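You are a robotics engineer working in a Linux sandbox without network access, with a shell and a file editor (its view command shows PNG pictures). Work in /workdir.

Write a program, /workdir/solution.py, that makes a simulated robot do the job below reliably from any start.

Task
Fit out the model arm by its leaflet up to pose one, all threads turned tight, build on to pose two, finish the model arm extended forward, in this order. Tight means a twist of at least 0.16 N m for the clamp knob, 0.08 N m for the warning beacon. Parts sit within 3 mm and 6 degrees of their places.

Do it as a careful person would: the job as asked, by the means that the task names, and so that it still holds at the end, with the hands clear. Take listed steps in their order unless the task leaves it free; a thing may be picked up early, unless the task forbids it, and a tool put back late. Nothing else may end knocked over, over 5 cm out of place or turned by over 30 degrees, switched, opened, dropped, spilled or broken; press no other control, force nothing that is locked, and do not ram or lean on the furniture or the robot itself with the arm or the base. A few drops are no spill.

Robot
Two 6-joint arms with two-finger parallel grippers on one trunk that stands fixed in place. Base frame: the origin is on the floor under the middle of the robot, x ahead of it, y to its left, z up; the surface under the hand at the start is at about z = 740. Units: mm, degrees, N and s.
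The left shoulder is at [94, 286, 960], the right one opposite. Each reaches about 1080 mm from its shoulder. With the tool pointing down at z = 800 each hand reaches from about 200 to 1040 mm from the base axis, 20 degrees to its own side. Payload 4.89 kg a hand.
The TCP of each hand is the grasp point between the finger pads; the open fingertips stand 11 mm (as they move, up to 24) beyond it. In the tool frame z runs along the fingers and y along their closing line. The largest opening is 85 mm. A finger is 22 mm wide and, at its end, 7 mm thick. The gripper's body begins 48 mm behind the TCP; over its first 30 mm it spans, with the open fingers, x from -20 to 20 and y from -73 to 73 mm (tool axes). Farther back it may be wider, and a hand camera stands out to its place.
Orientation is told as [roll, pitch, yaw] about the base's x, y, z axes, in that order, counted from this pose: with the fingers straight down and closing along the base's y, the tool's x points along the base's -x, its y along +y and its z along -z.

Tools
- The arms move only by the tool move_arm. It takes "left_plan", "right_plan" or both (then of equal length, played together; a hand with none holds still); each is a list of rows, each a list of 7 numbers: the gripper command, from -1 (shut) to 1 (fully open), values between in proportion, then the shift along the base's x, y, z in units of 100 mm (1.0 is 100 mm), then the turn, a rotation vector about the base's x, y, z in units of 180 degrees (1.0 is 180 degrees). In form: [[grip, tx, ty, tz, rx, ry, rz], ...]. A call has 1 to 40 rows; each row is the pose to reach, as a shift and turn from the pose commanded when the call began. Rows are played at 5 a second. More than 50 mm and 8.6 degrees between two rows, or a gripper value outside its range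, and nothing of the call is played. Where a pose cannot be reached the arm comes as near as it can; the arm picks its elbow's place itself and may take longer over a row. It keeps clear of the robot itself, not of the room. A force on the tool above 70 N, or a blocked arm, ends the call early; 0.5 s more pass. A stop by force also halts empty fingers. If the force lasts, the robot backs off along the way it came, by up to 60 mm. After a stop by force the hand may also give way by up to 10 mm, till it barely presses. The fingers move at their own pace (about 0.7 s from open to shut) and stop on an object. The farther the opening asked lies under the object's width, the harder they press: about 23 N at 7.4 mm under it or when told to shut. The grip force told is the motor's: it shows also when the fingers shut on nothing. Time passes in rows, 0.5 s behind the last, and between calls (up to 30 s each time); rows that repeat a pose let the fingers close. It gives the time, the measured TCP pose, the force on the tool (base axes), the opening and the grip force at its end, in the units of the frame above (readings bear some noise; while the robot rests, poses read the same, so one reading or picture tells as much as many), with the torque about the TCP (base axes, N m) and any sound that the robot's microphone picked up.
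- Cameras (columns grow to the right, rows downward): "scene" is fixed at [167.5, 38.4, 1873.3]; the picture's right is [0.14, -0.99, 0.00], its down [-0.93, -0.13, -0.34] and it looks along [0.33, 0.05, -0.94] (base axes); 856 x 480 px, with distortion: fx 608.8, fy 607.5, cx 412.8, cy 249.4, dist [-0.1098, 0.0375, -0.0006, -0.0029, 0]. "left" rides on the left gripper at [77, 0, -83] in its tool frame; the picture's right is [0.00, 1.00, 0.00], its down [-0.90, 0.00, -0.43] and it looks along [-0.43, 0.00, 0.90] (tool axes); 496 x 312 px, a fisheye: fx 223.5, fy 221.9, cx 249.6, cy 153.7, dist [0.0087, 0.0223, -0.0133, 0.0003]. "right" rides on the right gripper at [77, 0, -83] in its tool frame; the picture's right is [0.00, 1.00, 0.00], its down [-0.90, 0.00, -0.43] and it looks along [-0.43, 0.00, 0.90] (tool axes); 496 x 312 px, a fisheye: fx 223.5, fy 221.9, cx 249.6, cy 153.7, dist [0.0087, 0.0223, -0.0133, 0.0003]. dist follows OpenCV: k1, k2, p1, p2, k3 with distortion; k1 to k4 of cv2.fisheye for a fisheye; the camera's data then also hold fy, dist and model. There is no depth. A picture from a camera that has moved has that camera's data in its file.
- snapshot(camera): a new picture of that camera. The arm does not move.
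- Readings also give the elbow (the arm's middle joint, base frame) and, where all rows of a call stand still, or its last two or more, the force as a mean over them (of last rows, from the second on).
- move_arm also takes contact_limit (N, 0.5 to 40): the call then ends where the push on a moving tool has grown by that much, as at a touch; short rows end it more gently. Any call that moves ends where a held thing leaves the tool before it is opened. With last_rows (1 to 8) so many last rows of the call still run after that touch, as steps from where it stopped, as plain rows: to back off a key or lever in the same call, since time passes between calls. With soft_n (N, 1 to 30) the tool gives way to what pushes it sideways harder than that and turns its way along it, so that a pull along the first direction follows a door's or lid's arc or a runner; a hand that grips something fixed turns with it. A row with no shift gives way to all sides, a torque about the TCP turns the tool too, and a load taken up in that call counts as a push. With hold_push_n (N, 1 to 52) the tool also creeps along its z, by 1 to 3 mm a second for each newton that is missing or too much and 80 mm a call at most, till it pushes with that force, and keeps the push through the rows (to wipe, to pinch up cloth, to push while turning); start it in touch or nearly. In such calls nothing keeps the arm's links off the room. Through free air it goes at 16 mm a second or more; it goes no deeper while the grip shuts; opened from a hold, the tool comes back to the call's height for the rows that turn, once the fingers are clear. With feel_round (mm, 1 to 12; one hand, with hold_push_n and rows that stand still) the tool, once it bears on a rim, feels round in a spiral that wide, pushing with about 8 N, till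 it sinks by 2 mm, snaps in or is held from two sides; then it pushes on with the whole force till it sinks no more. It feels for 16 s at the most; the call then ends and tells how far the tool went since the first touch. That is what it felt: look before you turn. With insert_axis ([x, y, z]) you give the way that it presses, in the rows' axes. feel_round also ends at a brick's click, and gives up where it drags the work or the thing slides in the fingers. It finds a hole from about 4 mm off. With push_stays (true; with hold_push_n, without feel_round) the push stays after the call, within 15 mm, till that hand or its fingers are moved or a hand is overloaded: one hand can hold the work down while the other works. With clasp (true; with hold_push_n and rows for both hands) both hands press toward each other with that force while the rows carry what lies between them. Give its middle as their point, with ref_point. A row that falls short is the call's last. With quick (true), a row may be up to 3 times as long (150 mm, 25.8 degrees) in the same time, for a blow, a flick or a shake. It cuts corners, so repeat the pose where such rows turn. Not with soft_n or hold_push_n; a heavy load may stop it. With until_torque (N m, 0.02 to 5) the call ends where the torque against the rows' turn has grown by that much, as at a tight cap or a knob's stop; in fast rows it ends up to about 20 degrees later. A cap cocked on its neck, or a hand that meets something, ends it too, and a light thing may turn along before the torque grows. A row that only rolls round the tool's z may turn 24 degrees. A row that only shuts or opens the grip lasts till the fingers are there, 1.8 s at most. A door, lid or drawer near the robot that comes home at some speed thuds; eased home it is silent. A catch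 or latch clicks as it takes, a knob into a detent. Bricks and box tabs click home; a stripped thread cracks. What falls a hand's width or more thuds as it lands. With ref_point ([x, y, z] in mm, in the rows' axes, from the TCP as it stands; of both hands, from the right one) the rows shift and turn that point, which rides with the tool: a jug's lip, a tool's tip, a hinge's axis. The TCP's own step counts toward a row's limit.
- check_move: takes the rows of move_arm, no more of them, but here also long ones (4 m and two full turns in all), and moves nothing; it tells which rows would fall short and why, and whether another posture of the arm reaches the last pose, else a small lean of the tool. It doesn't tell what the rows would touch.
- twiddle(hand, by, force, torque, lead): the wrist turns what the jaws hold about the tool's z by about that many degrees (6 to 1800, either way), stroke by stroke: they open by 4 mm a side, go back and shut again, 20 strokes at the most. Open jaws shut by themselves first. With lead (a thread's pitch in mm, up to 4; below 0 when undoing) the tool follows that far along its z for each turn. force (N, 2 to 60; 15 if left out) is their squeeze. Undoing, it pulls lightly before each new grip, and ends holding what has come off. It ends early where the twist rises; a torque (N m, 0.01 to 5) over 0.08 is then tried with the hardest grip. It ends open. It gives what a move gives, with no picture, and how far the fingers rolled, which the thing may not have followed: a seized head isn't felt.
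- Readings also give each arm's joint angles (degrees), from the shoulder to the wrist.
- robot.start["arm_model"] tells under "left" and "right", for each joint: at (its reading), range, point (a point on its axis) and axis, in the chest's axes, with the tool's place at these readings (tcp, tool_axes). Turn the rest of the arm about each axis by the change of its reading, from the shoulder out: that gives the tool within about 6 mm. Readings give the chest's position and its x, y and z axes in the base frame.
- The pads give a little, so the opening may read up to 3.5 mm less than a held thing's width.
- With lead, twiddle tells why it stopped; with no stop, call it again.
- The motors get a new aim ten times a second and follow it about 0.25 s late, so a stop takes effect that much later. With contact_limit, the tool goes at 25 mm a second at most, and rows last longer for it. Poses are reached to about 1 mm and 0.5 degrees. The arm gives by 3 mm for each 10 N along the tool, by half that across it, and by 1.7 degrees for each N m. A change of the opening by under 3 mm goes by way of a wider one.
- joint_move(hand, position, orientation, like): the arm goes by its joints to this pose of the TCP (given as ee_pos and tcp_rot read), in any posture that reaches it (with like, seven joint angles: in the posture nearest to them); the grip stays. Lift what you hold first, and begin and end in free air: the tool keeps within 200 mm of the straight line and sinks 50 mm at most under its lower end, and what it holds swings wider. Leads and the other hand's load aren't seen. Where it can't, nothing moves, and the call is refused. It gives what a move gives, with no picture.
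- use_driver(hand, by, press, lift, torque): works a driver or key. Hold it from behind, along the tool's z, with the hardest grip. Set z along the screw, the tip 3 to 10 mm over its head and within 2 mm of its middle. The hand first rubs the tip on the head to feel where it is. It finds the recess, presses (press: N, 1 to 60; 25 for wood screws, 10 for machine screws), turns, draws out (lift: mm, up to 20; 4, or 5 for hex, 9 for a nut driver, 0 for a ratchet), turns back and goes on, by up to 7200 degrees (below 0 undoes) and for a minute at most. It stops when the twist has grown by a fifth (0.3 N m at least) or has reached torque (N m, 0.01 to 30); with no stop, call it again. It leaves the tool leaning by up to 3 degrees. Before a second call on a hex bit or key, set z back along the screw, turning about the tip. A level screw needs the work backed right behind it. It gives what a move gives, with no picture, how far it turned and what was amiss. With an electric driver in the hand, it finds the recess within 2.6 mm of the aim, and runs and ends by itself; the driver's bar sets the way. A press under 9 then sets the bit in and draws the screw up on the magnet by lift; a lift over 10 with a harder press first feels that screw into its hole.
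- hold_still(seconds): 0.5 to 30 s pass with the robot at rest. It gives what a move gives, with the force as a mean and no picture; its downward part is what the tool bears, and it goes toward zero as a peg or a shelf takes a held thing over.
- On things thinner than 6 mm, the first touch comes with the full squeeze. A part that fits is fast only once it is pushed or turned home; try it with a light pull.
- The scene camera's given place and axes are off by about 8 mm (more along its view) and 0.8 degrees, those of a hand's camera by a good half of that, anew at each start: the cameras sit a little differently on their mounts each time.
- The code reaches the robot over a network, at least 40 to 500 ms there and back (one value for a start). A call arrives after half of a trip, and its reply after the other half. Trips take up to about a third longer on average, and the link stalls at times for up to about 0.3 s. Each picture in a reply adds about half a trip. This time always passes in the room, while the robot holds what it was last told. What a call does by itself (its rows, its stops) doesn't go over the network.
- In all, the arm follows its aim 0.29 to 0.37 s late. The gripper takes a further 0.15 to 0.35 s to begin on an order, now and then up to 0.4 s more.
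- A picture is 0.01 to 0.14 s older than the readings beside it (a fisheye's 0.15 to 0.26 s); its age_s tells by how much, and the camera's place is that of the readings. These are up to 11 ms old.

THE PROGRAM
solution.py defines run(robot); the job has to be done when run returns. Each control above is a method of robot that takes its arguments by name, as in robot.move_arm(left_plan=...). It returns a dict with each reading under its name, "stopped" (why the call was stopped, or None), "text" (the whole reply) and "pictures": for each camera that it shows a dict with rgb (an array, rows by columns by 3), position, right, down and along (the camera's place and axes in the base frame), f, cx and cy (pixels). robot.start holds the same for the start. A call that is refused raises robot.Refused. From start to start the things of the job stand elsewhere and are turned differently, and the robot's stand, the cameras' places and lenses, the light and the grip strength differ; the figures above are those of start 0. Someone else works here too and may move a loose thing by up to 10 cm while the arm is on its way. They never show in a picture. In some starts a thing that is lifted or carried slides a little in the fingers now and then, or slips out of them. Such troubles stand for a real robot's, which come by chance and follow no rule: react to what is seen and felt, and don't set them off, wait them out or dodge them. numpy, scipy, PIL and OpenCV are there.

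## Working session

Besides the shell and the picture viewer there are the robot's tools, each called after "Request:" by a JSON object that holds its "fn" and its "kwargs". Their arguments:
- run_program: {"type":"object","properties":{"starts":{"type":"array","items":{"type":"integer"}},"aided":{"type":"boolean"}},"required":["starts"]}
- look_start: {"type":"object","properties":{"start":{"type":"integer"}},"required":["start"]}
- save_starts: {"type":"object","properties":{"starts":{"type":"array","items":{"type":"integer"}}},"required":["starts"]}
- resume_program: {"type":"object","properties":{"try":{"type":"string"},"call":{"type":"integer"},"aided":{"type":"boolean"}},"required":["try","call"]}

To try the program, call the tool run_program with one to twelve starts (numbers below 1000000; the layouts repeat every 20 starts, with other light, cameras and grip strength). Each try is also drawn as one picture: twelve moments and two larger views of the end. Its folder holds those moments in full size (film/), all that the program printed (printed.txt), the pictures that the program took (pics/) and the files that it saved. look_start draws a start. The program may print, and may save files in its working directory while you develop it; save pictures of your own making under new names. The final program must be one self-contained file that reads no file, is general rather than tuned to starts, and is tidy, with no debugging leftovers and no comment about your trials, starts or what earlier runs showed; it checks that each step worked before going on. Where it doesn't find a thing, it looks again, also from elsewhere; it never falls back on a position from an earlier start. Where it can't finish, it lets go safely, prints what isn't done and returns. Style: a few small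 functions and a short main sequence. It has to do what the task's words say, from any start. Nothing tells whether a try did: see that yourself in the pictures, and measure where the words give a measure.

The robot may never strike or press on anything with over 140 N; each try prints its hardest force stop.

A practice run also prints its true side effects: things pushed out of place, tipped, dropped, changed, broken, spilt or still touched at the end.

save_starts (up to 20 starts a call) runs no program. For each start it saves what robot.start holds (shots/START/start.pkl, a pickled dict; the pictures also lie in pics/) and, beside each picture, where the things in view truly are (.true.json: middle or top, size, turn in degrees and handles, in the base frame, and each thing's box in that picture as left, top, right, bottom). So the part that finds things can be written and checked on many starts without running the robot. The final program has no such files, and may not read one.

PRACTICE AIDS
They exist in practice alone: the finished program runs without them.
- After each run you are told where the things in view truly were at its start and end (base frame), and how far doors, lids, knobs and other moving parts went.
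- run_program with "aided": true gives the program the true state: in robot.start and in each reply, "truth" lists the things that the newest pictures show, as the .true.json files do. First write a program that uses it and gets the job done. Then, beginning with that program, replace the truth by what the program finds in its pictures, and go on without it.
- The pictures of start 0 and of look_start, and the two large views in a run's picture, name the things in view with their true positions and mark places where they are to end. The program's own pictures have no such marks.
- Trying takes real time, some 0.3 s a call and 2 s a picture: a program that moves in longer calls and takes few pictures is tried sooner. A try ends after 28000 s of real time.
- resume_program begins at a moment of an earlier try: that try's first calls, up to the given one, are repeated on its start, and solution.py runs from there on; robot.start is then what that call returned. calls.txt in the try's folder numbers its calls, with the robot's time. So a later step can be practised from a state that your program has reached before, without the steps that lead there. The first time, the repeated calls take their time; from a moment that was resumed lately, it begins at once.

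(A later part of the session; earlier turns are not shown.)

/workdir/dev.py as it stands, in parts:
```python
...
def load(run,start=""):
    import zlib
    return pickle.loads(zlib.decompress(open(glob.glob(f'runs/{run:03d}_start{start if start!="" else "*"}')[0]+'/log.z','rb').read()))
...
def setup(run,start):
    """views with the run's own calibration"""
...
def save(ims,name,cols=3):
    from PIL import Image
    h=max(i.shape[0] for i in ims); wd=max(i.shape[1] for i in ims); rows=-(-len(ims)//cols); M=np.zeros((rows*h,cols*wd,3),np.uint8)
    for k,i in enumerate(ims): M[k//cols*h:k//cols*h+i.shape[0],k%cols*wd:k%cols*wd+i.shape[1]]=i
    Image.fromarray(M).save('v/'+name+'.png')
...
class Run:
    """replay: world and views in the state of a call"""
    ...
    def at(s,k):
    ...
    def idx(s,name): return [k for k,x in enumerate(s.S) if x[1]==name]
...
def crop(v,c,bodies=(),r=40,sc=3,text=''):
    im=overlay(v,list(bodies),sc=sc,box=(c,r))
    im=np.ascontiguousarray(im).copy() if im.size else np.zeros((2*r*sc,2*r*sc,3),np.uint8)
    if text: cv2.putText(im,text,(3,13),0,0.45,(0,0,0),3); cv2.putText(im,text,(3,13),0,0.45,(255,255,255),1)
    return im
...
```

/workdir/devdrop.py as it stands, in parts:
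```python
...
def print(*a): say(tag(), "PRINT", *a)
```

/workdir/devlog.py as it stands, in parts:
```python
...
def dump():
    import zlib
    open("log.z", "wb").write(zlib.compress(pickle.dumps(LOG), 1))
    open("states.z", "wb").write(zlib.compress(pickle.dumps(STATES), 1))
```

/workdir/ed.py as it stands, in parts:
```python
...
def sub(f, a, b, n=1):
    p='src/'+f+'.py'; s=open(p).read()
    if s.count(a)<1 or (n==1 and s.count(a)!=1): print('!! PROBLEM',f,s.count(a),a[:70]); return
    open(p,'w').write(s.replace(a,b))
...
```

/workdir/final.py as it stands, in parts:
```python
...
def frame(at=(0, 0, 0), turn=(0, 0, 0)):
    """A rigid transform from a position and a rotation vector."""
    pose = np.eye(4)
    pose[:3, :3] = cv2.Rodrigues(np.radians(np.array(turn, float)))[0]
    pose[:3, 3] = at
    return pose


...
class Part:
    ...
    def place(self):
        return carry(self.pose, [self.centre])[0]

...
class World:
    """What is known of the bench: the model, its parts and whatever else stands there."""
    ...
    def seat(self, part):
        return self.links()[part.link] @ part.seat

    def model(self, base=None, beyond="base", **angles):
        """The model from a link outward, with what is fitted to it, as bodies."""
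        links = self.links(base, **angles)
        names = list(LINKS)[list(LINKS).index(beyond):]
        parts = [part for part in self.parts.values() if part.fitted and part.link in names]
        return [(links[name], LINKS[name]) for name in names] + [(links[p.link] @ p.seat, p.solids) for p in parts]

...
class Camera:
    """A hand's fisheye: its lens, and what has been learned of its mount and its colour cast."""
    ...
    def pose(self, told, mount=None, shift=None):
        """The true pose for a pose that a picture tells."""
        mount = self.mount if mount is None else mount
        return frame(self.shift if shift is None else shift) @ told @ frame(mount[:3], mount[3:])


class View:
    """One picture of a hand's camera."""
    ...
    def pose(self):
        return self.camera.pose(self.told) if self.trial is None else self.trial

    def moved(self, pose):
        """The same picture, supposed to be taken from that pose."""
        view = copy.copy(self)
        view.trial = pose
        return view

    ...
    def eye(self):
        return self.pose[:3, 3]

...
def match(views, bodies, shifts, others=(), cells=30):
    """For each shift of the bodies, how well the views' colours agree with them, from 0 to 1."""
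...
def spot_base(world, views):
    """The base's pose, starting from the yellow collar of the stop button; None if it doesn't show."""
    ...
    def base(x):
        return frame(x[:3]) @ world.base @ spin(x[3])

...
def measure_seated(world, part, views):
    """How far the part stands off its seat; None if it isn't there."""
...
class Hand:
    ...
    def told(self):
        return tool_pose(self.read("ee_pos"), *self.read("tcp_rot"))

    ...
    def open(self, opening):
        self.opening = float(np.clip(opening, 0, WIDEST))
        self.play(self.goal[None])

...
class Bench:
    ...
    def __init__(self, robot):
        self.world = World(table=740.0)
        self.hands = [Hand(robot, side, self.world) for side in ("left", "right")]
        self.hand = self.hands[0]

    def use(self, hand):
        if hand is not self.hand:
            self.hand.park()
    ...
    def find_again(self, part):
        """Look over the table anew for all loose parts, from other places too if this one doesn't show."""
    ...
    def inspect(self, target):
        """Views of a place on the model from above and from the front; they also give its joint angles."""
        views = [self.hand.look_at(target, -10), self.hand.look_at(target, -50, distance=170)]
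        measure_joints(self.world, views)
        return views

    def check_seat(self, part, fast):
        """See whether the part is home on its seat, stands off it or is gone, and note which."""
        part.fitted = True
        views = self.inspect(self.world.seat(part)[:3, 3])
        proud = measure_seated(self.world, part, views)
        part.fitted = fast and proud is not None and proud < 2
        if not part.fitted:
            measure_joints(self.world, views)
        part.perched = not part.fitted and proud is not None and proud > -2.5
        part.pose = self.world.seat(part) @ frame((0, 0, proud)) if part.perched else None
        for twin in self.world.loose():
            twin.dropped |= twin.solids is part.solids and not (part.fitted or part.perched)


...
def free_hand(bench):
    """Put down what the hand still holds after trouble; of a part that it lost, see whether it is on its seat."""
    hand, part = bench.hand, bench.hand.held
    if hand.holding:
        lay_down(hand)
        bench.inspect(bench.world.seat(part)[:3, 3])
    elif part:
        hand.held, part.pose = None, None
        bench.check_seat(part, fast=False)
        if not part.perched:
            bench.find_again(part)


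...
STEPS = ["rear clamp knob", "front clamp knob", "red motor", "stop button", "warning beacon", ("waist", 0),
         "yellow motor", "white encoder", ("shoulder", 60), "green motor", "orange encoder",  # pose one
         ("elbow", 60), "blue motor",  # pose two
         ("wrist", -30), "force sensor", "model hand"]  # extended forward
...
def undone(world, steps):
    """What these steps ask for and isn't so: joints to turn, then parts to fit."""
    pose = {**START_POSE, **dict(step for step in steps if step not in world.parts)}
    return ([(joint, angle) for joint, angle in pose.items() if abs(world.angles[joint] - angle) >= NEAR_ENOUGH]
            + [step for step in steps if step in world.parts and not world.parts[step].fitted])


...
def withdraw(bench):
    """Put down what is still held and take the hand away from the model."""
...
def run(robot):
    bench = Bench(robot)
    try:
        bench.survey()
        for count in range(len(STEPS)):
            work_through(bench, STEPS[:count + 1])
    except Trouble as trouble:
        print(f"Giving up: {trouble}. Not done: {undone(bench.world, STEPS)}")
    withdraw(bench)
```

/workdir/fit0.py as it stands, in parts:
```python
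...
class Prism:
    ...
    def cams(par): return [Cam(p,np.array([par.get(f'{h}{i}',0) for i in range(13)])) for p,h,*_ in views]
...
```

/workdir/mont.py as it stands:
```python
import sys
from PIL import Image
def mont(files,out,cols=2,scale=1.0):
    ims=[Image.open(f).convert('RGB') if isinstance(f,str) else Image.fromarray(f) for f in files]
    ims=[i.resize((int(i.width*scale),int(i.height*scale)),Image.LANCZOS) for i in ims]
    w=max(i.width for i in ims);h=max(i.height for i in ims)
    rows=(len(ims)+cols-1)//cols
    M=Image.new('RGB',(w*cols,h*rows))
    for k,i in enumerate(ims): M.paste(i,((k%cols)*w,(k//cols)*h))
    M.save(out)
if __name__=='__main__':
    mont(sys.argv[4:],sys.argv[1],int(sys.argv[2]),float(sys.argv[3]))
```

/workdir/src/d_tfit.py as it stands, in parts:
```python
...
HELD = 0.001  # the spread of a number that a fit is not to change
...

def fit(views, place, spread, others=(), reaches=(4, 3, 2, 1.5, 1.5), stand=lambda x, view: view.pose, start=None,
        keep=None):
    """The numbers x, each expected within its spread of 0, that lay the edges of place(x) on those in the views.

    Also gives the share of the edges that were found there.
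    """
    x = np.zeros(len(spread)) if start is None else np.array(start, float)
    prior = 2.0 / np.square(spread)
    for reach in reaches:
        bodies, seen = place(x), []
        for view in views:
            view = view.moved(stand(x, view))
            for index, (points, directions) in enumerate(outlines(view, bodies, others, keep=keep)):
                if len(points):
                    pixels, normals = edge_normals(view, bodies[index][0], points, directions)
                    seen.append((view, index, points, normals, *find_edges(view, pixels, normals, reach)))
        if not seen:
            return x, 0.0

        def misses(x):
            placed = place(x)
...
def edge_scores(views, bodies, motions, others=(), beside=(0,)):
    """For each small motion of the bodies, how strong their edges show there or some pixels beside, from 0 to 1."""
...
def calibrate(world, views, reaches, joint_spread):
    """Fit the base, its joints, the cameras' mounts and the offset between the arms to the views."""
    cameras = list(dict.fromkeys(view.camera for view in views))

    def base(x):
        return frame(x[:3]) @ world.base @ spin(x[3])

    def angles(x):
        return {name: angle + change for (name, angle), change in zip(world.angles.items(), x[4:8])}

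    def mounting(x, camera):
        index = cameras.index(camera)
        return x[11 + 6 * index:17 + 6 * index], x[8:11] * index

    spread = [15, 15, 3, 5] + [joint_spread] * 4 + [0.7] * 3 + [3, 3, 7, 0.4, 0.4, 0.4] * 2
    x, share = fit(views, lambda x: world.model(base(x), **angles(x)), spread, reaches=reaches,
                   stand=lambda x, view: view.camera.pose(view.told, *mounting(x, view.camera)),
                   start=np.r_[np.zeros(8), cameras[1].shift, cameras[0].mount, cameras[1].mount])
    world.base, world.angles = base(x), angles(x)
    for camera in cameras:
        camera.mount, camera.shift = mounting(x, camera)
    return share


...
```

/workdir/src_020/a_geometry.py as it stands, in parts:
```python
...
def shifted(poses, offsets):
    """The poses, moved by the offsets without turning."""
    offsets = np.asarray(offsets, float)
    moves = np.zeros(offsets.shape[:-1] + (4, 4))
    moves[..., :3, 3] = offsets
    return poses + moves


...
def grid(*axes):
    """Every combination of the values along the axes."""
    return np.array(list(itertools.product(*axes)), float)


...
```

```bash
cd /workdir; cat dev.py; cat src/d_spot.py
```

```text
from final import *
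import pickle, json, glob, time
from mont import mont
np.set_printoptions(precision=2,suppress=True,linewidth=170)
def truth_pose(part,t):
    R=spin(t['yaw'])@frame(turn=(t['tilt'],0,0))
    mid=(part.corners.min(0)+part.corners.max(0))/2
    return frame(t['centre'])@R@frame(-mid)
def truth_world(things,w=None):
    w=w or World(740.0); knobs=['rear clamp knob','front clamp knob']
    for t in things:
        n=t['name']
        if n=='clamp knob': n=knobs.pop(0)
        if n in w.parts: w.parts[n].pose=truth_pose(w.parts[n],t)
        if n in('model arm shoulder','model arm turret'): w.base=frame((*t['pivot'][:2],740))
    return w
def start_truth(s):
    T={}
    for c in ('left','right','scene'):
        for t in json.load(open(f'shots/{s}/pics/000_{c}.true.json'))['things']: T[t['name'],tuple(t['centre'])]=t
    return list(T.values())
PAL=np.array([(60,0,60),(120,170,130),(0,0,0),(230,230,230),(255,0,0),(255,140,0),(255,255,0),(0,200,0),(0,0,255),(160,0,255)],np.uint8)
def load(run,start=""):
    import zlib
    return pickle.loads(zlib.decompress(open(glob.glob(f'runs/{run:03d}_start{start if start!="" else "*"}')[0]+'/log.z','rb').read()))
def flip(im): return np.ascontiguousarray(im[::-1,::-1]).astype(np.uint8)
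def views_from(L):
    st=L[0][2]; cams={h:Camera(st['pictures'][h]) for h in('left','right')}; last=st; V=[]
    for i,(n,k,o) in enumerate(L[1:]):
        if n=='snapshot':
            if k['camera']!='scene':
                v=View(o['pictures'][k['camera']],cams[k['camera']],min(85,last[k['camera']+'_finger_gap'])); v.side=k['camera']; v.call=i+1; v.truth=o.get('truth'); v.last=last; V.append(v)
        elif 'left_ee_pos' in o: last=o
    return V,cams
def overlay(v,bodies,sc=3,box=None,others=()):
    im=cv2.resize(v.rgb.astype(np.uint8),None,fx=sc,fy=sc,interpolation=cv2.INTER_CUBIC)
    for (pose,_),(P,_) in zip(bodies,outlines(v,bodies,others)):
        for u,w in (v.project(carry(pose,P))+.5)*sc-.5: cv2.circle(im,(int(round(u)),int(round(w))),1,(255,0,255),-1)
    if box is not None:
        c=v.project(np.array(box[0],float)); x,y=np.clip(((c-box[1])*sc).astype(int),0,None); im=im[y:y+2*box[1]*sc,x:x+2*box[1]*sc]
    return flip(im)
class FakeRobot:
    def __init__(s,start): s.start=start
def rpy_of(T): return Rotation.from_matrix(T[:3,:3]*[-1,1,-1]).as_euler('xyz',degrees=True).round()
ORDER=["rear clamp knob","front clamp knob","red motor","stop button","warning beacon",("waist",0),"yellow motor","white encoder",("shoulder",60),"green motor","orange encoder",("elbow",60),"blue motor",("wrist",-30),"force sensor","model hand"]
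def setup(run,start):
    """views with the run's own calibration"""
    import re
    L=load(run,start); V,cams=views_from(L); w=World(740.0)
    line=[l for l in open(f'runs/{run:03d}_start{start}/out.txt') if ' calibrate ' in l][-1]
    A=[np.array(re.split(r'[ ,]+',m.strip()),float) for m in re.findall(r'\[([-0-9., ]+)\]',line)]
    w.base=frame(A[0]); w.angles=dict(zip(w.angles,A[1])); cams['left'].mount=A[2]; cams['right'].mount=A[3]; cams['right'].shift=A[4]
    for v in V[:8]: v.colours
    return L,{v.call:v for v in V},cams,w
def tpose(v,w,name):
    p=w.parts[name]; t=[t for t in v.truth if t['name'] in name][0]; return truth_pose(p,t)
def save(ims,name,cols=3):
    from PIL import Image
    h=max(i.shape[0] for i in ims); wd=max(i.shape[1] for i in ims); rows=-(-len(ims)//cols); M=np.zeros((rows*h,cols*wd,3),np.uint8)
    for k,i in enumerate(ims): M[k//cols*h:k//cols*h+i.shape[0],k%cols*wd:k%cols*wd+i.shape[1]]=i
    Image.fromarray(M).save('v/'+name+'.png')
def states(run,start):
    import zlib
    return pickle.loads(zlib.decompress(open(f'runs/{run:03d}_start{start}/states.z','rb').read()))
class Run:
    """replay: world and views in the state of a call"""
    def __init__(s,run,start):
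        s.L=load(run,start); V,s.cams=views_from(s.L); s.V={v.call:v for v in V}; s.S=states(run,start)
    def at(s,k):
        n,name,st=s.S[k]; w=World(740.0); w.base=st['base'].copy(); w.angles=dict(st['angles'])
        ap=[x[2]['apart'] for x in s.S[:k+1] if 'apart' in x[2]]
        w.apart=ap[-1].astype(np.float32)
        for nm,d in st['parts'].items():
            for a,b in d.items(): setattr(w.parts[nm],a,copy.deepcopy(b))
        for h,d in st['hands'].items():
            for a,b in d['cam'].items(): setattr(s.cams[h],a,b)
        return w,st
    def idx(s,name): return [k for k,x in enumerate(s.S) if x[1]==name]
    def view_after(s,n): return s.V[min(c for c in s.V if c>n)]
    def views_before(s,n,k=1): return [s.V[c] for c in sorted(c for c in s.V if c<=n)[-k:]]
def hands_at(R,k,call=None):
    w,s=R.at(k); n=call or R.S[k][0]; H=[]
    last=[o for _,_,o in R.L[:n+1] if 'left_ee_pos' in o][-1]
    for side in('left','right'):
        h=Hand(FakeRobot(R.L[0][2]),side,w); d=s['hands'][side]; h.camera=R.cams[side]; h.reading=last
        for a in d:
            if a not in('cam','held'): setattr(h,a,d[a])
        h.held=w.parts[d['held']] if d['held'] else None; H.append(h)
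    return w,H,H[s['cur']=='right']
def case(d):
    """world, part and views of a saved drop"""
    st=d['st']; w=World(740.0); w.base=st['base'].copy(); w.angles=dict(st['angles']); w.apart=d['apart'].astype(np.float32)
    for nm,x in st['parts'].items():
        for a,b in x.items(): setattr(w.parts[nm],a,copy.deepcopy(b))
    V=[]
    for x in d['V']:
        cam=_CAMS.get((d['run'],d['s'],x['side'])) or _CAMS.setdefault((d['run'],d['s'],x['side']),Camera(d['pics'][x['side']]))
        for a,b in st['hands'][x['side']]['cam'].items(): setattr(cam,a,b)
        v=View(d['pics'][x['side']],cam,x['gap']); v.rgb=x['rgb'].astype(np.float32); v.told=x['told']; v.truth=x['truth']; V.append(v)
    return w,w.parts[d['name']],V
_CAMS={}
def crop(v,c,bodies=(),r=40,sc=3,text=''):
    im=overlay(v,list(bodies),sc=sc,box=(c,r))
    im=np.ascontiguousarray(im).copy() if im.size else np.zeros((2*r*sc,2*r*sc,3),np.uint8)
    if text: cv2.putText(im,text,(3,13),0,0.45,(0,0,0),3); cv2.putText(im,text,(3,13),0,0.45,(255,255,255),1)
    return im
def true_angles(v):
    d={t["name"].split()[-1]:t["now"] for t in v.truth if "now" in t and "model" in t["name"]}
    return dict(waist=d.get("turret",np.nan)-30,**{j:d.get(j,np.nan) for j in("shoulder","elbow","wrist")})
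# ---------------------------------------------------------------- finding things by their colours

def likeness(expected):
    """How well each of COLOURS agrees with what a surface is expected to show."""
    agrees = {"around": {"mat": 1.0, "light": 0.6, "black": 0.3}, "black": {"black": 1.0, "light": 0.2},
              "light": {"light": 1.0, "black": 0.3}, "steel": {"light": 1.0, "black": 0.6, "mat": 0.4},
              "grey": {"light": 1.0}, "beige": {"light": 1.0, "yellow": 0.5}}.get(expected, {expected: 1.0})
    return np.array([agrees.get(colour, 0.0) for colour in COLOURS])


def sketch(bodies, eye, cells):
    """Dots on the bodies as the eye sees them, and in a ring round them, by their expected colour."""
    corners = np.concatenate([carry(pose, solid.corners) for pose, solids in bodies for solid in solids])
    middle = (corners.min(0) + corners.max(0)) / 2
    radius = np.linalg.norm(corners - middle, axis=1).max()
    across = np.linalg.svd([middle - eye])[2][1:]
    steps = np.linspace(-1, 1, cells) * radius * (1 + 10 / cells)
    dots = middle + np.dstack(np.meshgrid(steps, steps)).reshape(-1, 2) @ across
    shares = entries(bodies, eye, dots)
    colours = np.array([None] + [solid.colour for _, solids in bodies for solid in solids])[shares.argmin(0)]
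    hit = np.isfinite(shares.min(0))
    dots[hit] = eye + shares.min(0)[hit, None] * (dots[hit] - eye)
    grids = {colour: (colours == colour).reshape(cells, cells).astype(np.uint8) for colour in set(colours) - {None}}
    depths = {colour: cv2.distanceTransform(grid, cv2.DIST_L2, 3).ravel() for colour, grid in grids.items()}
    sketched = {colour: dots[depth > min(1.5, depth.max() - 0.5)] for colour, depth in depths.items()}
    apart = cv2.distanceTransform((~hit).reshape(cells, cells).astype(np.uint8), cv2.DIST_L2, 3).ravel()
    return {**sketched, "around": dots[(apart > 2.5) & (apart < 4.2)]}


def match(views, bodies, shifts, others=(), cells=30):
    """For each shift of the bodies, how well the views' colours agree with them, from 0 to 1."""
    agreed, seen, shown = {}, {}, 0.0
    for view in views:
        sketched = sketch(bodies, view.eye, cells)
        for colour, dots in sketched.items():
            open_dots = dots[~hidden(others, view.eye, dots)]
            found = view.pick_out(view.colours, open_dots + shifts[:, None])
            agreed[colour] = agreed.get(colour, 0) + likeness(colour)[found].sum(1)
            seen[colour] = seen.get(colour, 0) + (found > 0).sum(1)
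            shown = shown + (found > 0).sum(1) / sum(map(len, sketched.values()))
    weights = np.array([np.sqrt(count + 1) for count in seen.values()])
    means = np.array([agreed[colour] / (count + 1) for colour, count in seen.items()])
    return np.exp((weights * np.log(0.95 * means + 0.05)).sum(0) / weights.sum(0)) * np.minimum(shown / 0.7, 1)


def best_match(views, place, poses, reach, others=(), cells=30):
    """Of the poses, shifted level by up to reach, the one where place(pose) agrees best: its score and it."""
    steps = np.linspace(-reach, reach, 7)
    shifts = grid(steps, steps, [0])
    scores = np.array([match(views, place(pose), shifts, others, cells) for pose in poses])
    which, shift = np.unravel_index(scores.argmax(), scores.shape)
    return scores.max(), frame(shifts[shift]) @ poses[which]


def patches(views, colour, height, size):
    """Places at a height where a view shows a patch of the colour, about that many mm across."""
    found = []
    for view in views:
        middles, areas = view.blobs(colour)
        points = view.on_level(middles, height)
        distances = np.linalg.norm(points - view.eye, axis=1)
        across = np.sqrt(areas) * distances / view.camera.focal[0]
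        keep = (areas > 5) & (across > 0.25 * size) & (across < 2 * size) & (distances < 700)
        found += zip(distances[keep], points[keep])
    places = []
    for _, point in sorted(found, key=lambda pair: pair[0]):
        if all(np.linalg.norm(point - place) > 12 for place in places):
            places.append(point)
    return places


def views_of(views, point, others=(), count=3):
    """The nearest views that show the point."""
    showing = [view for view in views
               if view.pick_out(view.free, point) and not hidden(others, view.eye, point[None])[0]]
    return sorted(showing, key=lambda view: np.linalg.norm(view.eye - point))[:count]


def spot_base(world, views):
    """The base's pose, starting from the yellow collar of the stop button; None if it doesn't show."""
    collar = next(solid for solid in LINKS["base"] if solid.colour == "yellow").middle
    found = [(0.0, None)]
    for point in patches(views, "yellow", world.table + collar[2], 30):
        poses = [frame(point) @ spin(yaw) @ frame(-collar) for yaw in range(-20, 21, 10)]
        near = views_of(views, poses[2][:3, 3])
        if near and match(near[:1], [(poses[2], LINKS["base"])], np.zeros((1, 3)))[0] > 0.25:
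            found.append(best_match(near, world.model, poses, 12, cells=50))
    score, pose = max(found, key=lambda pair: pair[0])
    return pose if score > 0.6 else None


def part_candidates(world, part, views):
    """Each place where the part may lie, as a score and a pose."""
    model = world.model()
    mark = next(solid for solid in part.solids if solid.colour == part.colour).middle
    found = []
    for rank, rest in enumerate(part.rests if part.dropped else part.rests[:1]):
        for point in patches(views, part.colour, world.table + carry(rest, [mark])[0, 2], part.width()):
            near = views_of(views, point, model)
            if near and world.is_free(point):
                poses = frame((*point[:2], world.floor(point))) @ part.headings(rest, mark)
                score, pose = best_match(near, lambda pose: [(pose, part.solids)], poses, 9, model)
                doubts = sum(np.linalg.norm(point - place) < 35 for place in part.not_at)
                found.append((score - 0.02 * bool(rank) - 0.08 * doubts, pose))
    return found


def spot_parts(world, views):
    """Share the places out among the loose parts so that all agree best; a part that doesn't show gets none."""
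    parts, places, offers = world.loose(), [], {}
    found = [(score, index, pose) for index, part in enumerate(parts)
             for score, pose in part_candidates(world, part, views) if score > 0.55]
    for score, index, pose in sorted(found, key=lambda entry: -entry[0]):
        centre = carry(pose, [parts[index].centre])[0, :2]
        place = next((k for k, other in enumerate(places) if np.linalg.norm(centre - other) < 22), len(places))
        places += [centre] * (place == len(places))
        offers.setdefault((index, place), (score, pose))
    gains = np.zeros((len(parts), len(places) + len(parts)))
    for pair, (score, _) in offers.items():
        gains[pair] = score - 0.55
    for index, place in zip(*linear_sum_assignment(gains, maximize=True)):
        parts[index].pose = offers.get((index, place), (0, None))[1]


def map_clutter(world, views):
    """Mark as clutter every wide patch of the table where the views don't show the mat."""
    x, y = np.meshgrid(np.arange(0, 1400, CELL), np.arange(-900, 900, CELL), indexing="ij")
    cells = np.c_[x.ravel(), y.ravel(), np.full(x.size, world.table)]
    shown = np.array([view.pick_out(view.colours, cells) * ~hidden(world.model(), view.eye, cells) for view in views])
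    mat = (shown == COLOURS.index("mat")).sum(0) > 0.6 * (shown > 0).sum(0)
    plate = LINKS["base"][0].distance(carry(np.linalg.inv(world.base), cells)) < 25
    covered = (cv2.blur(1.0 * (~mat & ~plate).reshape(x.shape) * (x > 330), (9, 9)) > 0.5).astype(np.uint8)
    covered = cv2.morphologyEx(covered, cv2.MORPH_OPEN, np.ones((19, 19)))
    world.apart = CELL * (cv2.distanceTransform(1 - covered, cv2.DIST_L2, 5)
                          - cv2.distanceTransform(covered, cv2.DIST_L2, 5))
```

```bash
cd /workdir; cat > t13.py <<'EOF'
from dev import *
R=Run(25,40)
ks=R.idx('calibrate'); print(ks,[R.S[k][0] for k in ks])
for k in ks:
    w,st=R.at(k); print(w.base[:3,3],w.angles,[(c.mount,c.shift) for c in R.cams.values()])
V=[R.V[c] for c in sorted(R.V) if c<=R.S[ks[-1]][0]]
print([(v.call,v.side) for v in V])
ims=[crop(v,w.base[:3,3]+(0,25,70),w.model(),r=95,sc=2,text=f'{v.call} {v.side}') for v in V if v.side=='right']
save(ims,'a',4)
EOF
python3 t13.py
```

```text
[] []Traceback (most recent call last):
  File "/workdir/t13.py", line 6, in <module>
    V=[R.V[c] for c in sorted(R.V) if c<=R.S[ks[-1]][0]]
                                             ~~^^^^
IndexError: list index out of range
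```

```bash
cd /workdir; cat devtrace.py | head -70; grep calibrate runs/025_start40/out.txt
```

```text
# ---- tracing
import functools as _ft, os
RB = [None]
BENCH = [None]
SEAT = [None]
def _short(o, h):
    extra = " ".join(l for l in o["text"].split("\n") if not l.startswith(("left_", "right_", "chest", "time_s", "left joints", "right joints")))
    return f"F {np.array(o[h+'_wrist_force'])} gap {o[h+'_finger_gap']} " + extra.split("; the commanded")[0]
def tag(): return f"{RB[0].n:4d} {RB[0].time:4.0f}"
def true_of(name, near=None):
    c = [t for t in (RB[0].truth or []) if t["name"] in name]
    if near is not None: c.sort(key=lambda t: np.linalg.norm(t["centre"] - near))
    return c[0] if c else None
def versus(part, pose):
    c = carry(pose, [part.centre])[0]; t = true_of(part.name, c)
    return "" if t is None else f"err {(c - t['centre']).round(1)} y{t['yaw']:.0f} t{t['tilt']}"
def slid(p, g, v):
    c = carry(v.tool @ g, [p.centre])[0]; t = true_of(p.name, c)
    if t is None: return ""
    d = (t["centre"] - c) @ v.tool[:3, :3]; dt = t["tilt"] - np.degrees(np.arccos(np.clip((v.tool @ g)[2, 2], -1, 1)))
    return f"SLID {d.round(1)} {dt:.0f}" if np.hypot(d[0], d[2]) > 2.6 or abs(dt) > 2.5 else ""
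def trace(name, after, owner=None):
    f = getattr(owner, name) if owner else globals()[name]
    def g(*a, **k):
        r = f(*a, **k)
        try: s = after(r, *a, **k)
        except Exception as e: s = "trace failed " + repr(e)
        if s is not None: say(tag(), name, s)
        return r
    setattr(owner, name, g) if owner else globals().__setitem__(name, g)
def rpy_of(T): return Rotation.from_matrix(T[:3,:3]*[-1,1,-1]).as_euler('xyz',degrees=True).round()
def true_angles():
    d = {t["name"].split()[-1]: t["now"] for t in (RB[0].truth or []) if "now" in t and "model" in t["name"]}
    return np.array([d.get("turret", np.nan) - 30] + [d.get(j, np.nan) for j in ("shoulder", "elbow", "wrist")])
def _call(r, h, tool, **k):
    o = h.reading
    if r or "heard" in o["text"] or "reach" in o["text"] or tool == "twiddle" or k.get("contact_limit") in (2.5, 6.5, 8, 10.5, 13, 22) and h.held:
        ht = ""
        if h.held is not None and SEAT[0] is not None: ht = "rel " + str((np.linalg.inv(SEAT[0]) @ h.pose @ h.grip)[:3, 3].round(1))
        return f"{h.side[0]} {k.get('contact_limit', '' if tool == 'move_arm' else tool)} {ht} {_short(o, h.side)}"
def _seat(r, w, p, v):
    SEAT[0] = r
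    return f"{len(v)} d {(np.linalg.inv(w.seat(p)) @ r)[:3,3].round(1)} {angle_between(w.seat(p), r):.1f}"
def state():
    b = BENCH[0]; w = b.world
    return copy.deepcopy(dict(base=w.base, angles=w.angles, apart=w.apart.astype(np.float16), cur=b.hand.side, parts={n: {k: v for k, v in vars(p).items() if k in ("pose", "fitted", "dropped", "perched", "not_at", "misses", "moves")} for n, p in w.parts.items()},
        hands={h.side: dict(cam={k: getattr(h.camera, k) for k in ("mount", "shift", "white")}, held=h.held and h.held.name, **{k: getattr(h, k) for k in ("bias", "opening", "grip", "goal", "aim", "allowance")}) for h in b.hands}))
def mark(name, owner=None):
    f = getattr(owner, name) if owner else globals()[name]
    def g(*a, **k):
        s = state()
        if STATES: s.pop("apart")
        STATES.append((RB[0].n, name, s)); return f(*a, **k)
    setattr(owner, name, g) if owner else globals().__setitem__(name, g)
trace("call", _call, Hand)
trace("calibrate", lambda r, w, v, *a, **k: None if len(v) < 10 else f"{r:.2f} {w.base[:3,3]} {np.array(list(w.angles.values()))} {[c.mount for c in dict.fromkeys(x.camera for x in v)]} {v[7].camera.shift}")
trace("spot_parts", lambda r, w, v: " ".join(f"{p.name[:3]}:" + ("None" if p.pose is None else "%d,%d,t%d" % (*p.pose[:2,3].round(), np.degrees(np.arccos(np.clip(p.pose[2,2],-1,1))))) for p in w.loose()))
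trace("take", lambda r, h, p, g, *v: f"== {p.name} {h.side} {rpy_of(h.pose)} gap {h.gap}")
trace("choose_hold", lambda r, H, j, a: f"== {j} {a} " + ("None" if r is None else f"{r[0].side} {r[1][:3,2]} {r[1][:3,3]}"))
trace("measure_loose", lambda r, w, p, v: f"{r} yaw {np.degrees(np.arctan2(p.pose[1,1],p.pose[0,1])):.0f} {versus(p, p.pose)}")
trace("measure_held", lambda r, p, g, v, *a: f"{rpy_of(v.tool)} d {(carry(r,[p.centre])-carry(g,[p.centre]))[0].round(1)} {turn_between(g, r)[1]:.1f} {versus(p, v.tool@r)} {slid(p, g, v)}")
trace("measure_joints", lambda r, w, v, *a: f"{np.array(list(w.angles.values())).round(1)} true {true_angles()}")
trace("measure_seat", _seat)
trace("measure_seated", lambda r, w, p, v: f"{p.name} {r if r is None else round(r,2)} {versus(p, w.seat(p))}")
for _n in ("fit_part", "turn_joint", "take", "sight_seat", "check_held", "measure_seated", "measure_joints", "measure_loose", "search_loose", "spot_parts", "free_hand"): mark(_n) if _n != "spot_parts" else None
_init = Bench.__init__
def _bench_init(s, robot):
    _init(s, robot); BENCH[0] = s
Bench.__init__ = _bench_init
  55   82 calibrate 0.68 [670.57 129.13 740.8 ] [-30.01   0.06  -0.11   0.13] [array([ 1.13, -4.86, -6.47, -0.35,  0.09,  0.04]), array([ 4.27,  2.27, -9.74, -0.12, -0.77, -1.04])] [-2.07 -1.11  0.51]
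```

```bash
cd /workdir; cat > t13.py <<'EOF'
from dev import *
L,V,cams,w=setup(25,40)
V=[V[c] for c in sorted(V) if c<=55]
print([(v.call,v.side) for v in V])
ims=[crop(v,w.base[:3,3]+(0,25,70),w.model(),r=95,sc=2,text=f'{v.call} {v.side}') for v in V if v.side=='right']
save(ims,'a',4)
EOF
python3 t13.py
```

```text
[(7, 'left'), (10, 'left'), (13, 'left'), (16, 'left'), (21, 'right'), (24, 'right'), (27, 'right'), (30, 'right'), (33, 'right'), (36, 'right'), (39, 'right'), (42, 'right'), (46, 'left'), (49, 'left'), (52, 'left'), (55, 'left')]
```

View /workdir/v/a.png

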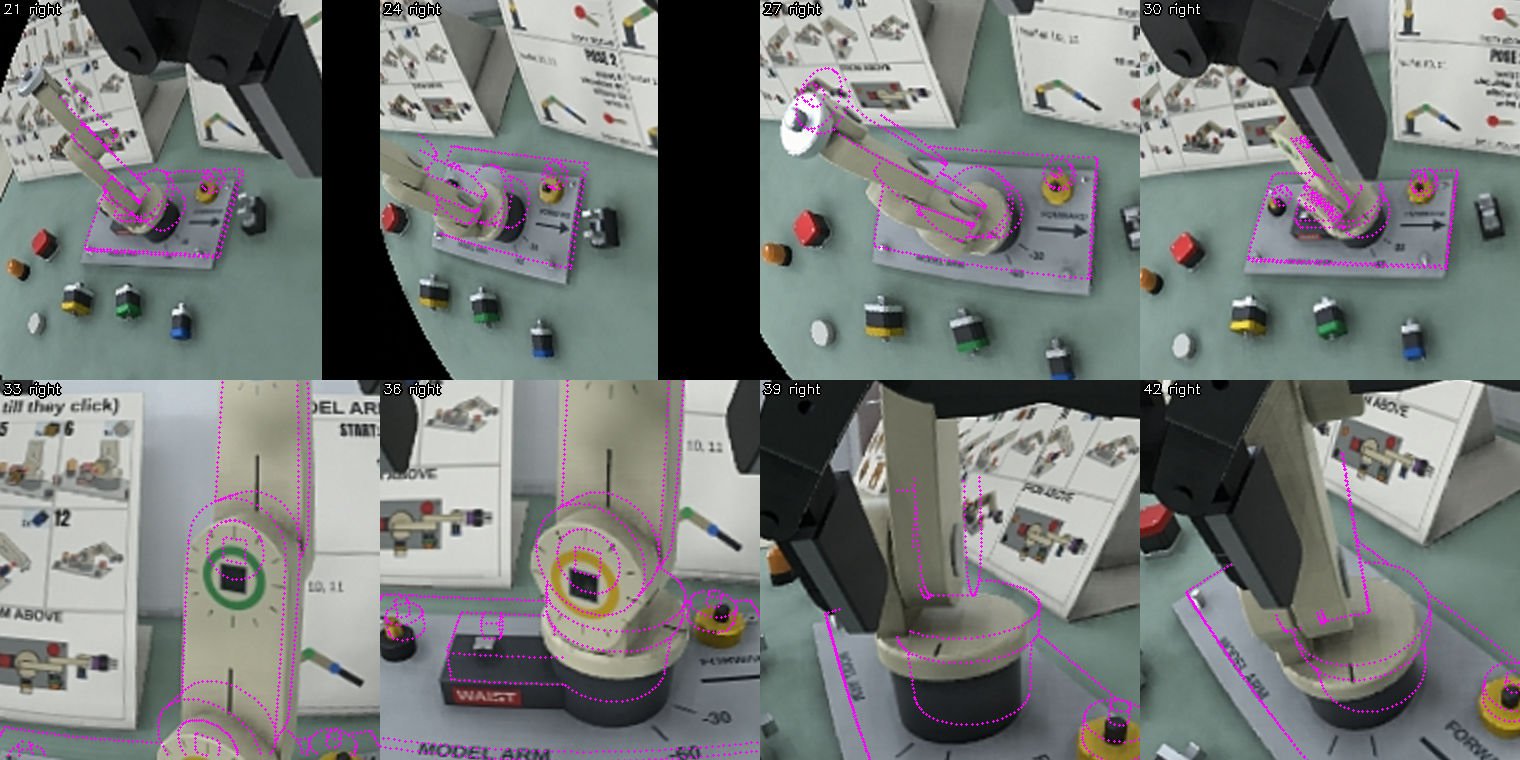

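```bash
cd /workdir; cp -r src src_025; cat ed.py; cat > e.py <<'EOF'
from ed import *
f='src/d_tfit.py'
sub(f,'''def fit(views, place, spread, others=(), reaches=(4, 3, 2, 1.5, 1.5), stand=lambda x, view: view.pose, start=None,
        keep=None):
    """The numbers x, each expected within its spread of 0, that lay the edges of place(x) on those in the views.

    Also gives the share of the edges that were found there.
    """''','''def aligned(view, bodies):
    """The view, moved sideways to where the bodies' colours and edges agree with it best."""
    shifts = grid(range(-18, 19, 2), range(-18, 19, 2)) @ view.pose[:3, :2].T
    edges = edge_scores([view], bodies, shifted(np.eye(4), shifts), beside=(-0.8, 0, 0.8))
    return view.moved(shifted(view.pose, -shifts[np.argmax(edges * match([view], bodies, shifts, cells=50))]))


def fit(views, place, spread, others=(), reaches=(4, 3, 2, 1.5, 1.5), stand=lambda x, view: view.pose, start=None,
        keep=None, align=False):
    """The numbers x, each expected within its spread of 0, that lay the edges of place(x) on those in the views.

    Also gives the share of the edges that were found there. With align, the views may be far off to begin with.
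    """''')
sub(f,'''    for reach in reaches:
        bodies, seen = place(x), []
        for view in views:
            view = view.moved(stand(x, view))
''','''    for count, reach in enumerate(reaches):
        bodies, seen = place(x), []
        for view in views:
            view = view.moved(stand(x, view))
            view = aligned(view, bodies) if align and not count else view
''')
sub(f,"spread, reaches=reaches,\n                   stand=","spread, reaches=reaches, align=True,\n                   stand=")
EOF
python3 e.py; ./build.sh; grep -n "def grid" -A6 src/a_geometry.py; ls runs | sed 's/_start/ /' | awk '{a[$1]=a[$1]" "$2} END{for(k in a) print k, a[k]}' | sort
```

```text
import sys
def sub(f, a, b, n=1):
    p='src/'+f+'.py'; s=open(p).read()
    if s.count(a)<1 or (n==1 and s.count(a)!=1): print('!! PROBLEM',f,s.count(a),a[:70]); return
    open(p,'w').write(s.replace(a,b))
def between(f, a, z, b):
    """replace from a up to (not including) z; z=None: to the end"""
    p='src/'+f+'.py'; s=open(p).read()
    if s.count(a)!=1: print('!! PROBLEM',f,s.count(a),a[:70]); return
    i=s.index(a); j=len(s) if z is None else s.index(z,i+1)
    open(p,'w').write(s[:i]+b+s[j:])
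73:def grid(*axes):
74-    """Every combination of the values along the axes."""
75-    return np.array(list(itertools.product(*axes)), float)
76-
77-
78-def tool_pose(at, roll=0.0, pitch=0.0, yaw=0.0):
79-    pose = frame(at)
002  1
003  0
004  0
005  0
006  0
007  0
008  0
009  0
010  0
011  0
012  0
013  0
014  0
015  0
016  0 1 2 3
017  0 1 2 4 5 6
018  0 1 10 11 12 13 14 3 5 7 8 9
019  1 10 14 15 16 17 18 19 3 5 7 9
020  21 22 24 26 30 35 36 38 39 47
021  21
022  21
023  21
024  21
025  23 25 27 28 29 31 32 33 34 37 40 42Traceback (most recent call last):
  File "/workdir/e.py", line 3, in <module>
    sub(f,'''def fit(views, place, spread, others=(), reaches=(4, 3, 2, 1.5, 1.5), stand=lambda x, view: view.pose, start=None,
    ~~~^^^^^^^^^^^^^^^^^^^^^^^^^^^^^^^^^^^^^^^^^^^^^^^^^^^^^^^^^^^^^^^^^^^^^^^^^^^^^^^^^^^^^^^^^^^^^^^^^^^^^^^^^^^^^^^^^^^^^^^^
            keep=None):
            ^^^^^^^^^^^
    ...<14 lines>...
        Also gives the share of the edges that were found there. With align, the views may be far off to begin with.
        ^^^^^^^^^^^^^^^^^^^^^^^^^^^^^^^^^^^^^^^^^^^^^^^^^^^^^^^^^^^^^^^^^^^^^^^^^^^^^^^^^^^^^^^^^^^^^^^^^^^^^^^^^^^^
        """''')
        ^^^^^^^
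  File "/workdir/ed.py", line 3, in sub
    p='src/'+f+'.py'; s=open(p).read()
                        ~~~~^^^
FileNotFoundError: [Errno 2] No such file or directory: 'src/src/d_tfit.py.py'
```

```bash
cd /workdir; sed -i "s#f='src/d_tfit.py'#f='d_tfit'#" e.py; python3 e.py; ./build.sh
cat > mkcal.py <<'EOF'
from dev import *
import os
out=[]
for d in sorted(glob.glob('runs/0[12][0-9]_start*')):
    run,s=int(d[5:8]),int(d.split('start')[1])
    if run not in (18,19,20,25) or not os.path.exists(d+'/log.z'): continue
    L=load(run,s); V=[]; last=L[0][2]
    for n,k,o in L[1:70]:
        if n=='snapshot' and len(V)<16: V.append((k['camera'],o['pictures'][k['camera']],min(85,last[k['camera']+'_finger_gap'])))
        elif 'left_ee_pos' in o: last=o
    out.append((run,s,V))
pickle.dump(out,open('cal.pkl','wb')); print(len(out))
EOF
time python3 mkcal.py
cat > t13.py <<'EOF'
from dev import *
import sys
D=pickle.load(open('cal.pkl','rb'))
def survey(V,off):
    cams={s:Camera(p) for s,p,g in V}; W=[]
    for s,p,g in V:
        v=View(p,cams[s],g); v.free; v.told=v.told@frame(off[s][:3],off[s][3:]); W.append(v)
    w=World(740.0); w.base=spot_base(w,W[:8])
    if w.base is None: return None
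    calibrate(w,W[:8],(6,4,3,2),joint_spread=HELD)
    sh=calibrate(w,W,(4,3,2,1.5,1.5),joint_spread=1)
    return sh,w.base[:3,3],np.array([cams[s].mount+off[s] for s in('left','right')])
Z={s:np.zeros(6) for s in('left','right')}
part=int(sys.argv[1]); rng=np.random.default_rng(part)
for run,s,V in (D[::-1][part::2])[:int(sys.argv[2])]:
    t=time.time(); r0=survey(V,Z); t=time.time()-t
    o=f'{run} {s} {t:.0f}s {r0[0]:.2f} {r0[2][:,:3].round(1).ravel()} |'
    for k in range(2):
        want={c:rng.normal(size=6)*[3.3,3.3,6,.4,.4,.4]*1.7 for c in Z}
        off={c:r0[2][i]-want[c] for i,c in enumerate(Z)}
        r=survey(V,off)
        o+=' NOBASE' if r is None else f' {r[0]:.2f} d{abs(r[2]-r0[2])[:,:3].max():.1f} (m{max(abs(want[c][:2]).max() for c in Z):.0f})'
    print(o,flush=True)
EOF
export OMP_NUM_THREADS=1; (timeout 500 python3 t13.py 0 6 > o0.txt 2>&1 &) ; timeout 500 python3 t13.py 1 6 > o1.txt 2>&1; sleep 5; cat o0.txt o1.txt
```

```text
46
25 42 9s 0.86 [-2.  -1.6 -4.1  7.9 -2.2  4.9] | 0.85 d0.2 (m7) 0.85 d0.2 (m13)
25 37 9s 0.87 [ 1.3 -3.4 -0.5  1.6  1.2  3.3] | 0.86 d0.1 (m6) 0.87 d0.2 (m8)
25 33 9s 0.88 [-2.2  3.   0.4  3.6 -0.3  5. ] | 0.86 d0.2 (m10) 0.87 d0.3 (m9)
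25 31 9s 0.90 [-0.3 -4.9  7.5  5.8  1.3  9. ] | 0.89 d0.3 (m11) 0.89 d0.3 (m9)
25 28 9s 0.86 [-3.4 -0.7  2.2  0.8 -0.8  1.5] | 0.85 d0.4 (m6) 0.86 d0.2 (m13)
25 25 9s 0.88 [-0.9 -5.1  4.6 -0.5 -0.1 -3.2] | 0.86 d0.1 (m8) 0.86 d0.2 (m13)
25 40 9s 0.88 [ 0.9 -5.2 -6.5  0.7  7.1  3.5] | 0.87 d0.1 (m5) 0.87 d0.1 (m4)
25 34 8s 0.80 [-4.3 -3.2  3.8 -5.1  1.3  2.1] | 0.78 d0.2 (m15) 0.80 d0.2 (m9)
25 32 9s 0.88 [ 1.3  7.7 -2.1  0.5  1.5 10.2] | 0.88 d0.3 (m6) 0.89 d0.1 (m4)
25 29 9s 0.84 [ 1.2  1.6  5.8 -0.8 -4.  -4.4] | 0.84 d0.3 (m5) 0.84 d0.4 (m5)
25 27 8s 0.89 [-4.4  2.5 -8.1  2.2 -4.4  9. ] | 0.88 d0.3 (m4) 0.87 d0.2 (m10)
25 23 9s 0.89 [-2.5 -1.9 -0.4  1.  -1.8  2.3] | 0.88 d0.7 (m9) 0.89 d0.2 (m6)
real	0m31.782s
user	0m26.815s
sys	0m4.804s
```

```bash
cd /workdir; cat > e.py <<'EOF'
from ed import *
f='g_job'
sub(f,'''        self.hand = self.hands[0]

''','''        self.hand = self.hands[0]
        self.unchecked = None  # a part that was let go of and has not been looked at yet, and whether it felt fast

''')
sub(f,'''        part.fitted = True
        views = self.inspect(self.world.seat(part)[:3, 3])
        proud = measure_seated(self.world, part, views)
''','''        self.unchecked, part.fitted = (part, fast), True
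        views = self.inspect(self.world.seat(part)[:3, 3])
        self.unchecked, proud = None, measure_seated(self.world, part, views)
''')
sub(f,'''    elif part:
        hand.held, part.pose = None, None
        bench.check_seat(part, fast=False)
        if not part.perched:
            bench.find_again(part)
''','''    elif part or bench.unchecked:
        hand.held, (part, fast) = None, bench.unchecked or (part, False)
        bench.check_seat(part, fast)
        if not (part.fitted or part.perched):
            bench.find_again(part)
''')
sub(f,'''        print(f"Giving up: {trouble}. Not done: {undone(bench.world, STEPS)}")
    withdraw(bench)''','''        print(f"Giving up: {trouble}.")
    withdraw(bench)
    left = undone(bench.world, STEPS)
    print(f"Not done: {left}" if left else "The model arm is finished.")''')
EOF
python3 e.py; ./build.sh; tail -32 final.py; cat src/b_kit.py | sed -n 60,229p
```

```text
    for _ in range(ATTEMPTS):
        try:
            free_hand(bench)
            if undone(bench.world, steps):
                work_on(bench, undone(bench.world, steps)[0])
            if not undone(bench.world, steps):
                return
        except Trouble as trouble:
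            print(f"Trying again: {trouble}.")
    raise Trouble("one step does not work out")


def withdraw(bench):
    """Put down what is still held and take the hand away from the model."""
    for action in (lambda: free_hand(bench), bench.hand.park) * 2:
        try:
            action()
        except Trouble as trouble:
            print(f"While withdrawing: {trouble}.")


def run(robot):
    bench = Bench(robot)
    try:
        bench.survey()
        for count in range(len(STEPS)):
            work_through(bench, STEPS[:count + 1])
    except Trouble as trouble:
        print(f"Giving up: {trouble}.")
    withdraw(bench)
    left = undone(bench.world, STEPS)
    print(f"Not done: {left}" if left else "The model arm is finished.")
START_POSE = {"waist": -30.0, "shoulder": 0.0, "elbow": 0.0, "wrist": 0.0}


class Part:
    """A loose part. Its origin is the middle of the face that it sits on; it goes home along -z."""

    def __init__(self, name, solids, colour, middle, folds, link, seat, depth, torque=None, tilts=(0, 90, 180)):
        self.name, self.solids, self.colour = name, solids, colour
        self.middle = middle  # the height at which it is gripped
        self.folds = folds  # how many turns about z look alike; 0 if all do
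        self.link, self.seat = link, seat
        self.depth = depth  # how far it slides or screws till it is home
        self.torque = torque  # the twist that makes a threaded part tight
        self.corners = np.concatenate([solid.corners for solid in solids])
        self.centre = (self.corners.min(0) + self.corners.max(0)) / 2
        self.round = len(solids[0].corners) > 16
        self.plain = self.round and len(solids) == 2  # just a cylinder with a bore
        # The ways that it can lie on a table, the usual one first.
        turns = [frame(turn=(0, tilt, 0)) for tilt in tilts] + [frame(turn=(90, 0, 0))] * (folds == 2)
        self.rests = [self.resting(turn, 0.0) for turn in turns]
        self.pose = None  # while it is loose, if it is known
        self.fitted = False
        self.perched = False  # on its seat, but not fast
        self.dropped = False  # so that it may lie any way up
        self.not_at = []  # where a close look didn't show it
        self.misses = 0  # how often it would not go on
        self.moves = 0  # how often it was laid down

    @property
    def place(self):
        return carry(self.pose, [self.centre])[0]

    def width(self, direction=(0, 1, 0)):
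        return np.ptp(self.corners @ np.transpose(direction), axis=0)

    def alike(self):
        """The turns about z that leave the part's shape as it is."""
        return np.array([spin(angle) for angle in range(0, 360, 360 // self.folds if self.folds else 15)])

    def headings(self, rest, point):
        """The poses that differ when the part lies so with that point of it over the origin."""
        rest = frame(-carry(rest, [point])[0] * (1, 1, 0)) @ rest
        full = 360 if abs(rest[2, 2]) < 0.99 else 360 // self.folds if self.folds else 1
        return np.array([spin(yaw) @ rest for yaw in range(0, full, 15)])

    def foot(self, pose):
        return carry(pose, self.corners)[:, 2].min()

    def resting(self, pose, floor):
        """The pose, lowered or raised till the part lies on the floor."""
        return frame((0, 0, floor - self.foot(pose))) @ pose


def make_parts():
    knob = [Prism(circle(14), 0, 20, "black"), bore(circle(4.5), "black")]
    red = motor(35, 4, "red", 36) + [bore(oblong(11, 11), "steel")]
    stop = [Prism(circle(13), 0, 12, "red"), Prism(circle(16.8), 12, 19, "red"),
            Prism(circle(16.8), 19, 24, "red", taper=0.65), bore(circle(5), "red")]
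    beacon = [Prism(circle(14.2), 0, 14.5, "black"), Prism(circle(13.5), 14.5, 34, "orange"),
              Prism(circle(13.5), 34, 41, "orange", taper=0.6)]
    white = [Prism(circle(16), 0, 14.5, "light"), bore(circle(5.5), "light")]
    orange = [Prism(circle(13), 0, 14.5, "orange"), bore(circle(5.5), "orange")]
    sensor = [Prism(circle(17.9), 0, 16, "purple"), Prism(oblong(10, 10), 16, 24, "steel"), bore(circle(6), "purple")]
    parts = [
        Part("rear clamp knob", knob, "black", 14, 0, "base", frame((-46, 138, 8)), 12, torque=0.22),
        Part("front clamp knob", knob, "black", 14, 0, "base", frame((-46, -88, 8)), 12, torque=0.22),
        Part("red motor", red, "red", 18, 4, "base", frame((0, 66, 28)), 10),
        Part("stop button", stop, "red", 15, 0, "base", frame((43, -72, 20)), 8, tilts=(0, 75, 180)),
        Part("warning beacon", beacon, "orange", 21, 0, "base", frame((25, 128, 20)), 9.5, torque=0.13),
        Part("yellow motor", motor(35, 4, "yellow", shaft=10.2, peg=5), "yellow", 24, 4,
             "waist", frame((-34, 0, 90), FRONT), 10, tilts=(90, 180, 0, 147, 39)),
        Part("white encoder", white, "light", 8, 0, "waist", frame((-68, 0, 90), FRONT), 8),
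        Part("green motor", motor(28, 3.2, "green", shaft=8.2, peg=5), "green", 24, 4,
             "shoulder", frame((-15, 0, 90), FRONT), 10, tilts=(90, 180, 0, 140)),
        Part("orange encoder", orange, "orange", 8, 0, "shoulder", frame((-49, 0, 90), FRONT), 8),
        Part("blue motor", motor(20, 2.5, "blue", shaft=6.3), "blue", 27, 4,
             "elbow", frame((6, 0, 85), FRONT), 10, tilts=(90, 180, 0)),
        Part("force sensor", sensor, "purple", 8, 4, "wrist", frame((15, 0, 30)), 8, tilts=(0, 90, 150, 180)),
        Part("model hand", model_hand(), "black", 12, 2, "wrist", frame((15, 0, 46)), 8),
    ]
    return {part.name: part for part in parts}


class World:
    """What is known of the bench: the model, its parts and whatever else stands there."""

    def __init__(self, table):
        self.base = frame((0, 0, table))
        self.angles = dict(START_POSE)
        self.parts = make_parts()
        self.apart = np.full((1, 1), 1000.0)  # for each cell of the table, how far it is from any clutter

    @property
    def table(self):
        return self.base[2, 3]

    def links(self, base=None, **angles):
        """Each link's pose, optionally for another place of the base or other joint angles."""
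        pose = self.base if base is None else base
        poses = {"base": pose}
        for name, (at, axis) in JOINTS.items():
            poses[name] = pose = pose @ frame(at, np.multiply(axis, angles.get(name, self.angles[name])))
        return poses

    def seat(self, part):
        return self.links()[part.link] @ part.seat

    def model(self, base=None, beyond="base", **angles):
        """The model from a link outward, with what is fitted to it, as bodies."""
        links = self.links(base, **angles)
        names = list(LINKS)[list(LINKS).index(beyond):]
        parts = [part for part in self.parts.values() if part.fitted and part.link in names]
        return [(links[name], LINKS[name]) for name in names] + [(links[p.link] @ p.seat, p.solids) for p in parts]

    def loose(self):
        return [part for part in self.parts.values() if not part.fitted]

    def lying(self, *but):
        """The loose parts whose places are known, but for these."""
        return [part for part in self.loose() if part.pose is not None and part not in but]

    def bodies(self, *but, **angles):
        return self.model(**angles) + [(part.pose, part.solids) for part in self.lying(*but)] + [(np.eye(4), TRUNK)]

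    def in_the_lane(self):
        """The loose parts that the model would hang over when it reaches forward."""
        places = {part: carry(np.linalg.inv(self.base), [part.place])[0] for part in self.lying() if not part.perched}
        return [part for part, (x, y, _) in places.items() if abs(x) < 85 and -295 < y < 0]

    def free_spot(self, part):
        """A roomy place on the table in front of the model."""
        spots = carry(self.base, [(x, y, 0) for x in range(-280, -130, 20) for y in range(-200, 201, 20)])
        others = [other.place for other in self.lying(part)]
        apart = np.linalg.norm(spots[:, None] - [*others, self.base[:3, 3]], axis=2).min(1)
        return spots[np.argmax(np.minimum(apart, 130) - 0.1 * np.linalg.norm(spots - spots.mean(0), axis=1))]

    def floor(self, point):
        """The height of what a thing at this place lies on: the table or the base's plate."""
        local = carry(np.linalg.inv(self.base), [point]) * (1, 1, 0) + (0, 0, 4)
        return self.table + 8.0 * (LINKS["base"][0].distance(local)[0] < 0)

    def from_clutter(self, points):
        cells = np.rint((points[..., :2] + (0, 900)) / CELL).astype(int).clip(0, np.subtract(self.apart.shape, 1))
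        return self.apart[cells[..., 0], cells[..., 1]]

    def is_free(self, point):
        """Whether a loose part may lie there: on the bench round the model, not in clutter or in the model itself."""
        local = carry(np.linalg.inv(self.base), [point])
        return (point[0] > 200 and np.linalg.norm(local) < 640 and self.from_clutter(point) > 0
                and min(solid.distance(local * (1, 1, 0) + (0, 0, 14))[0] for solid in LINKS["base"]) > 5)

    def room(self, balls, bodies):
        """How much room each ball has, up to 30 mm. Clutter is taken to rise steeply, like a leaning card."""
        centres, radii = balls[..., :3].reshape(-1, 3), balls[..., 3].ravel()
        heights = centres[:, 2] - self.table
        over_clutter = np.maximum(0.9 * self.from_clutter(centres) + 0.42 * heights, heights - 290)
        left = np.minimum(np.minimum(heights, over_clutter) - radii, 30.0)
        for pose, solids in bodies:
            middles = carry(pose, [solid.middle for solid in solids])
            reach = max(np.linalg.norm(middle - middles[0]) + solid.radius for middle, solid in zip(middles, solids))
            near = np.flatnonzero(np.linalg.norm(centres - middles[0], axis=1) - radii < reach + left)
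            local = carry(np.linalg.inv(pose), centres[near])
            for solid in solids:
                beyond = np.linalg.norm(local - solid.middle, axis=1) - solid.radius - radii[near]
                close = beyond < left[near]
                gaps = np.maximum(solid.distance(local[close]) - radii[near[close]], beyond[close])
                left[near[close]] = np.minimum(left[near[close]], gaps)
        return left.reshape(balls.shape[:-1])
```

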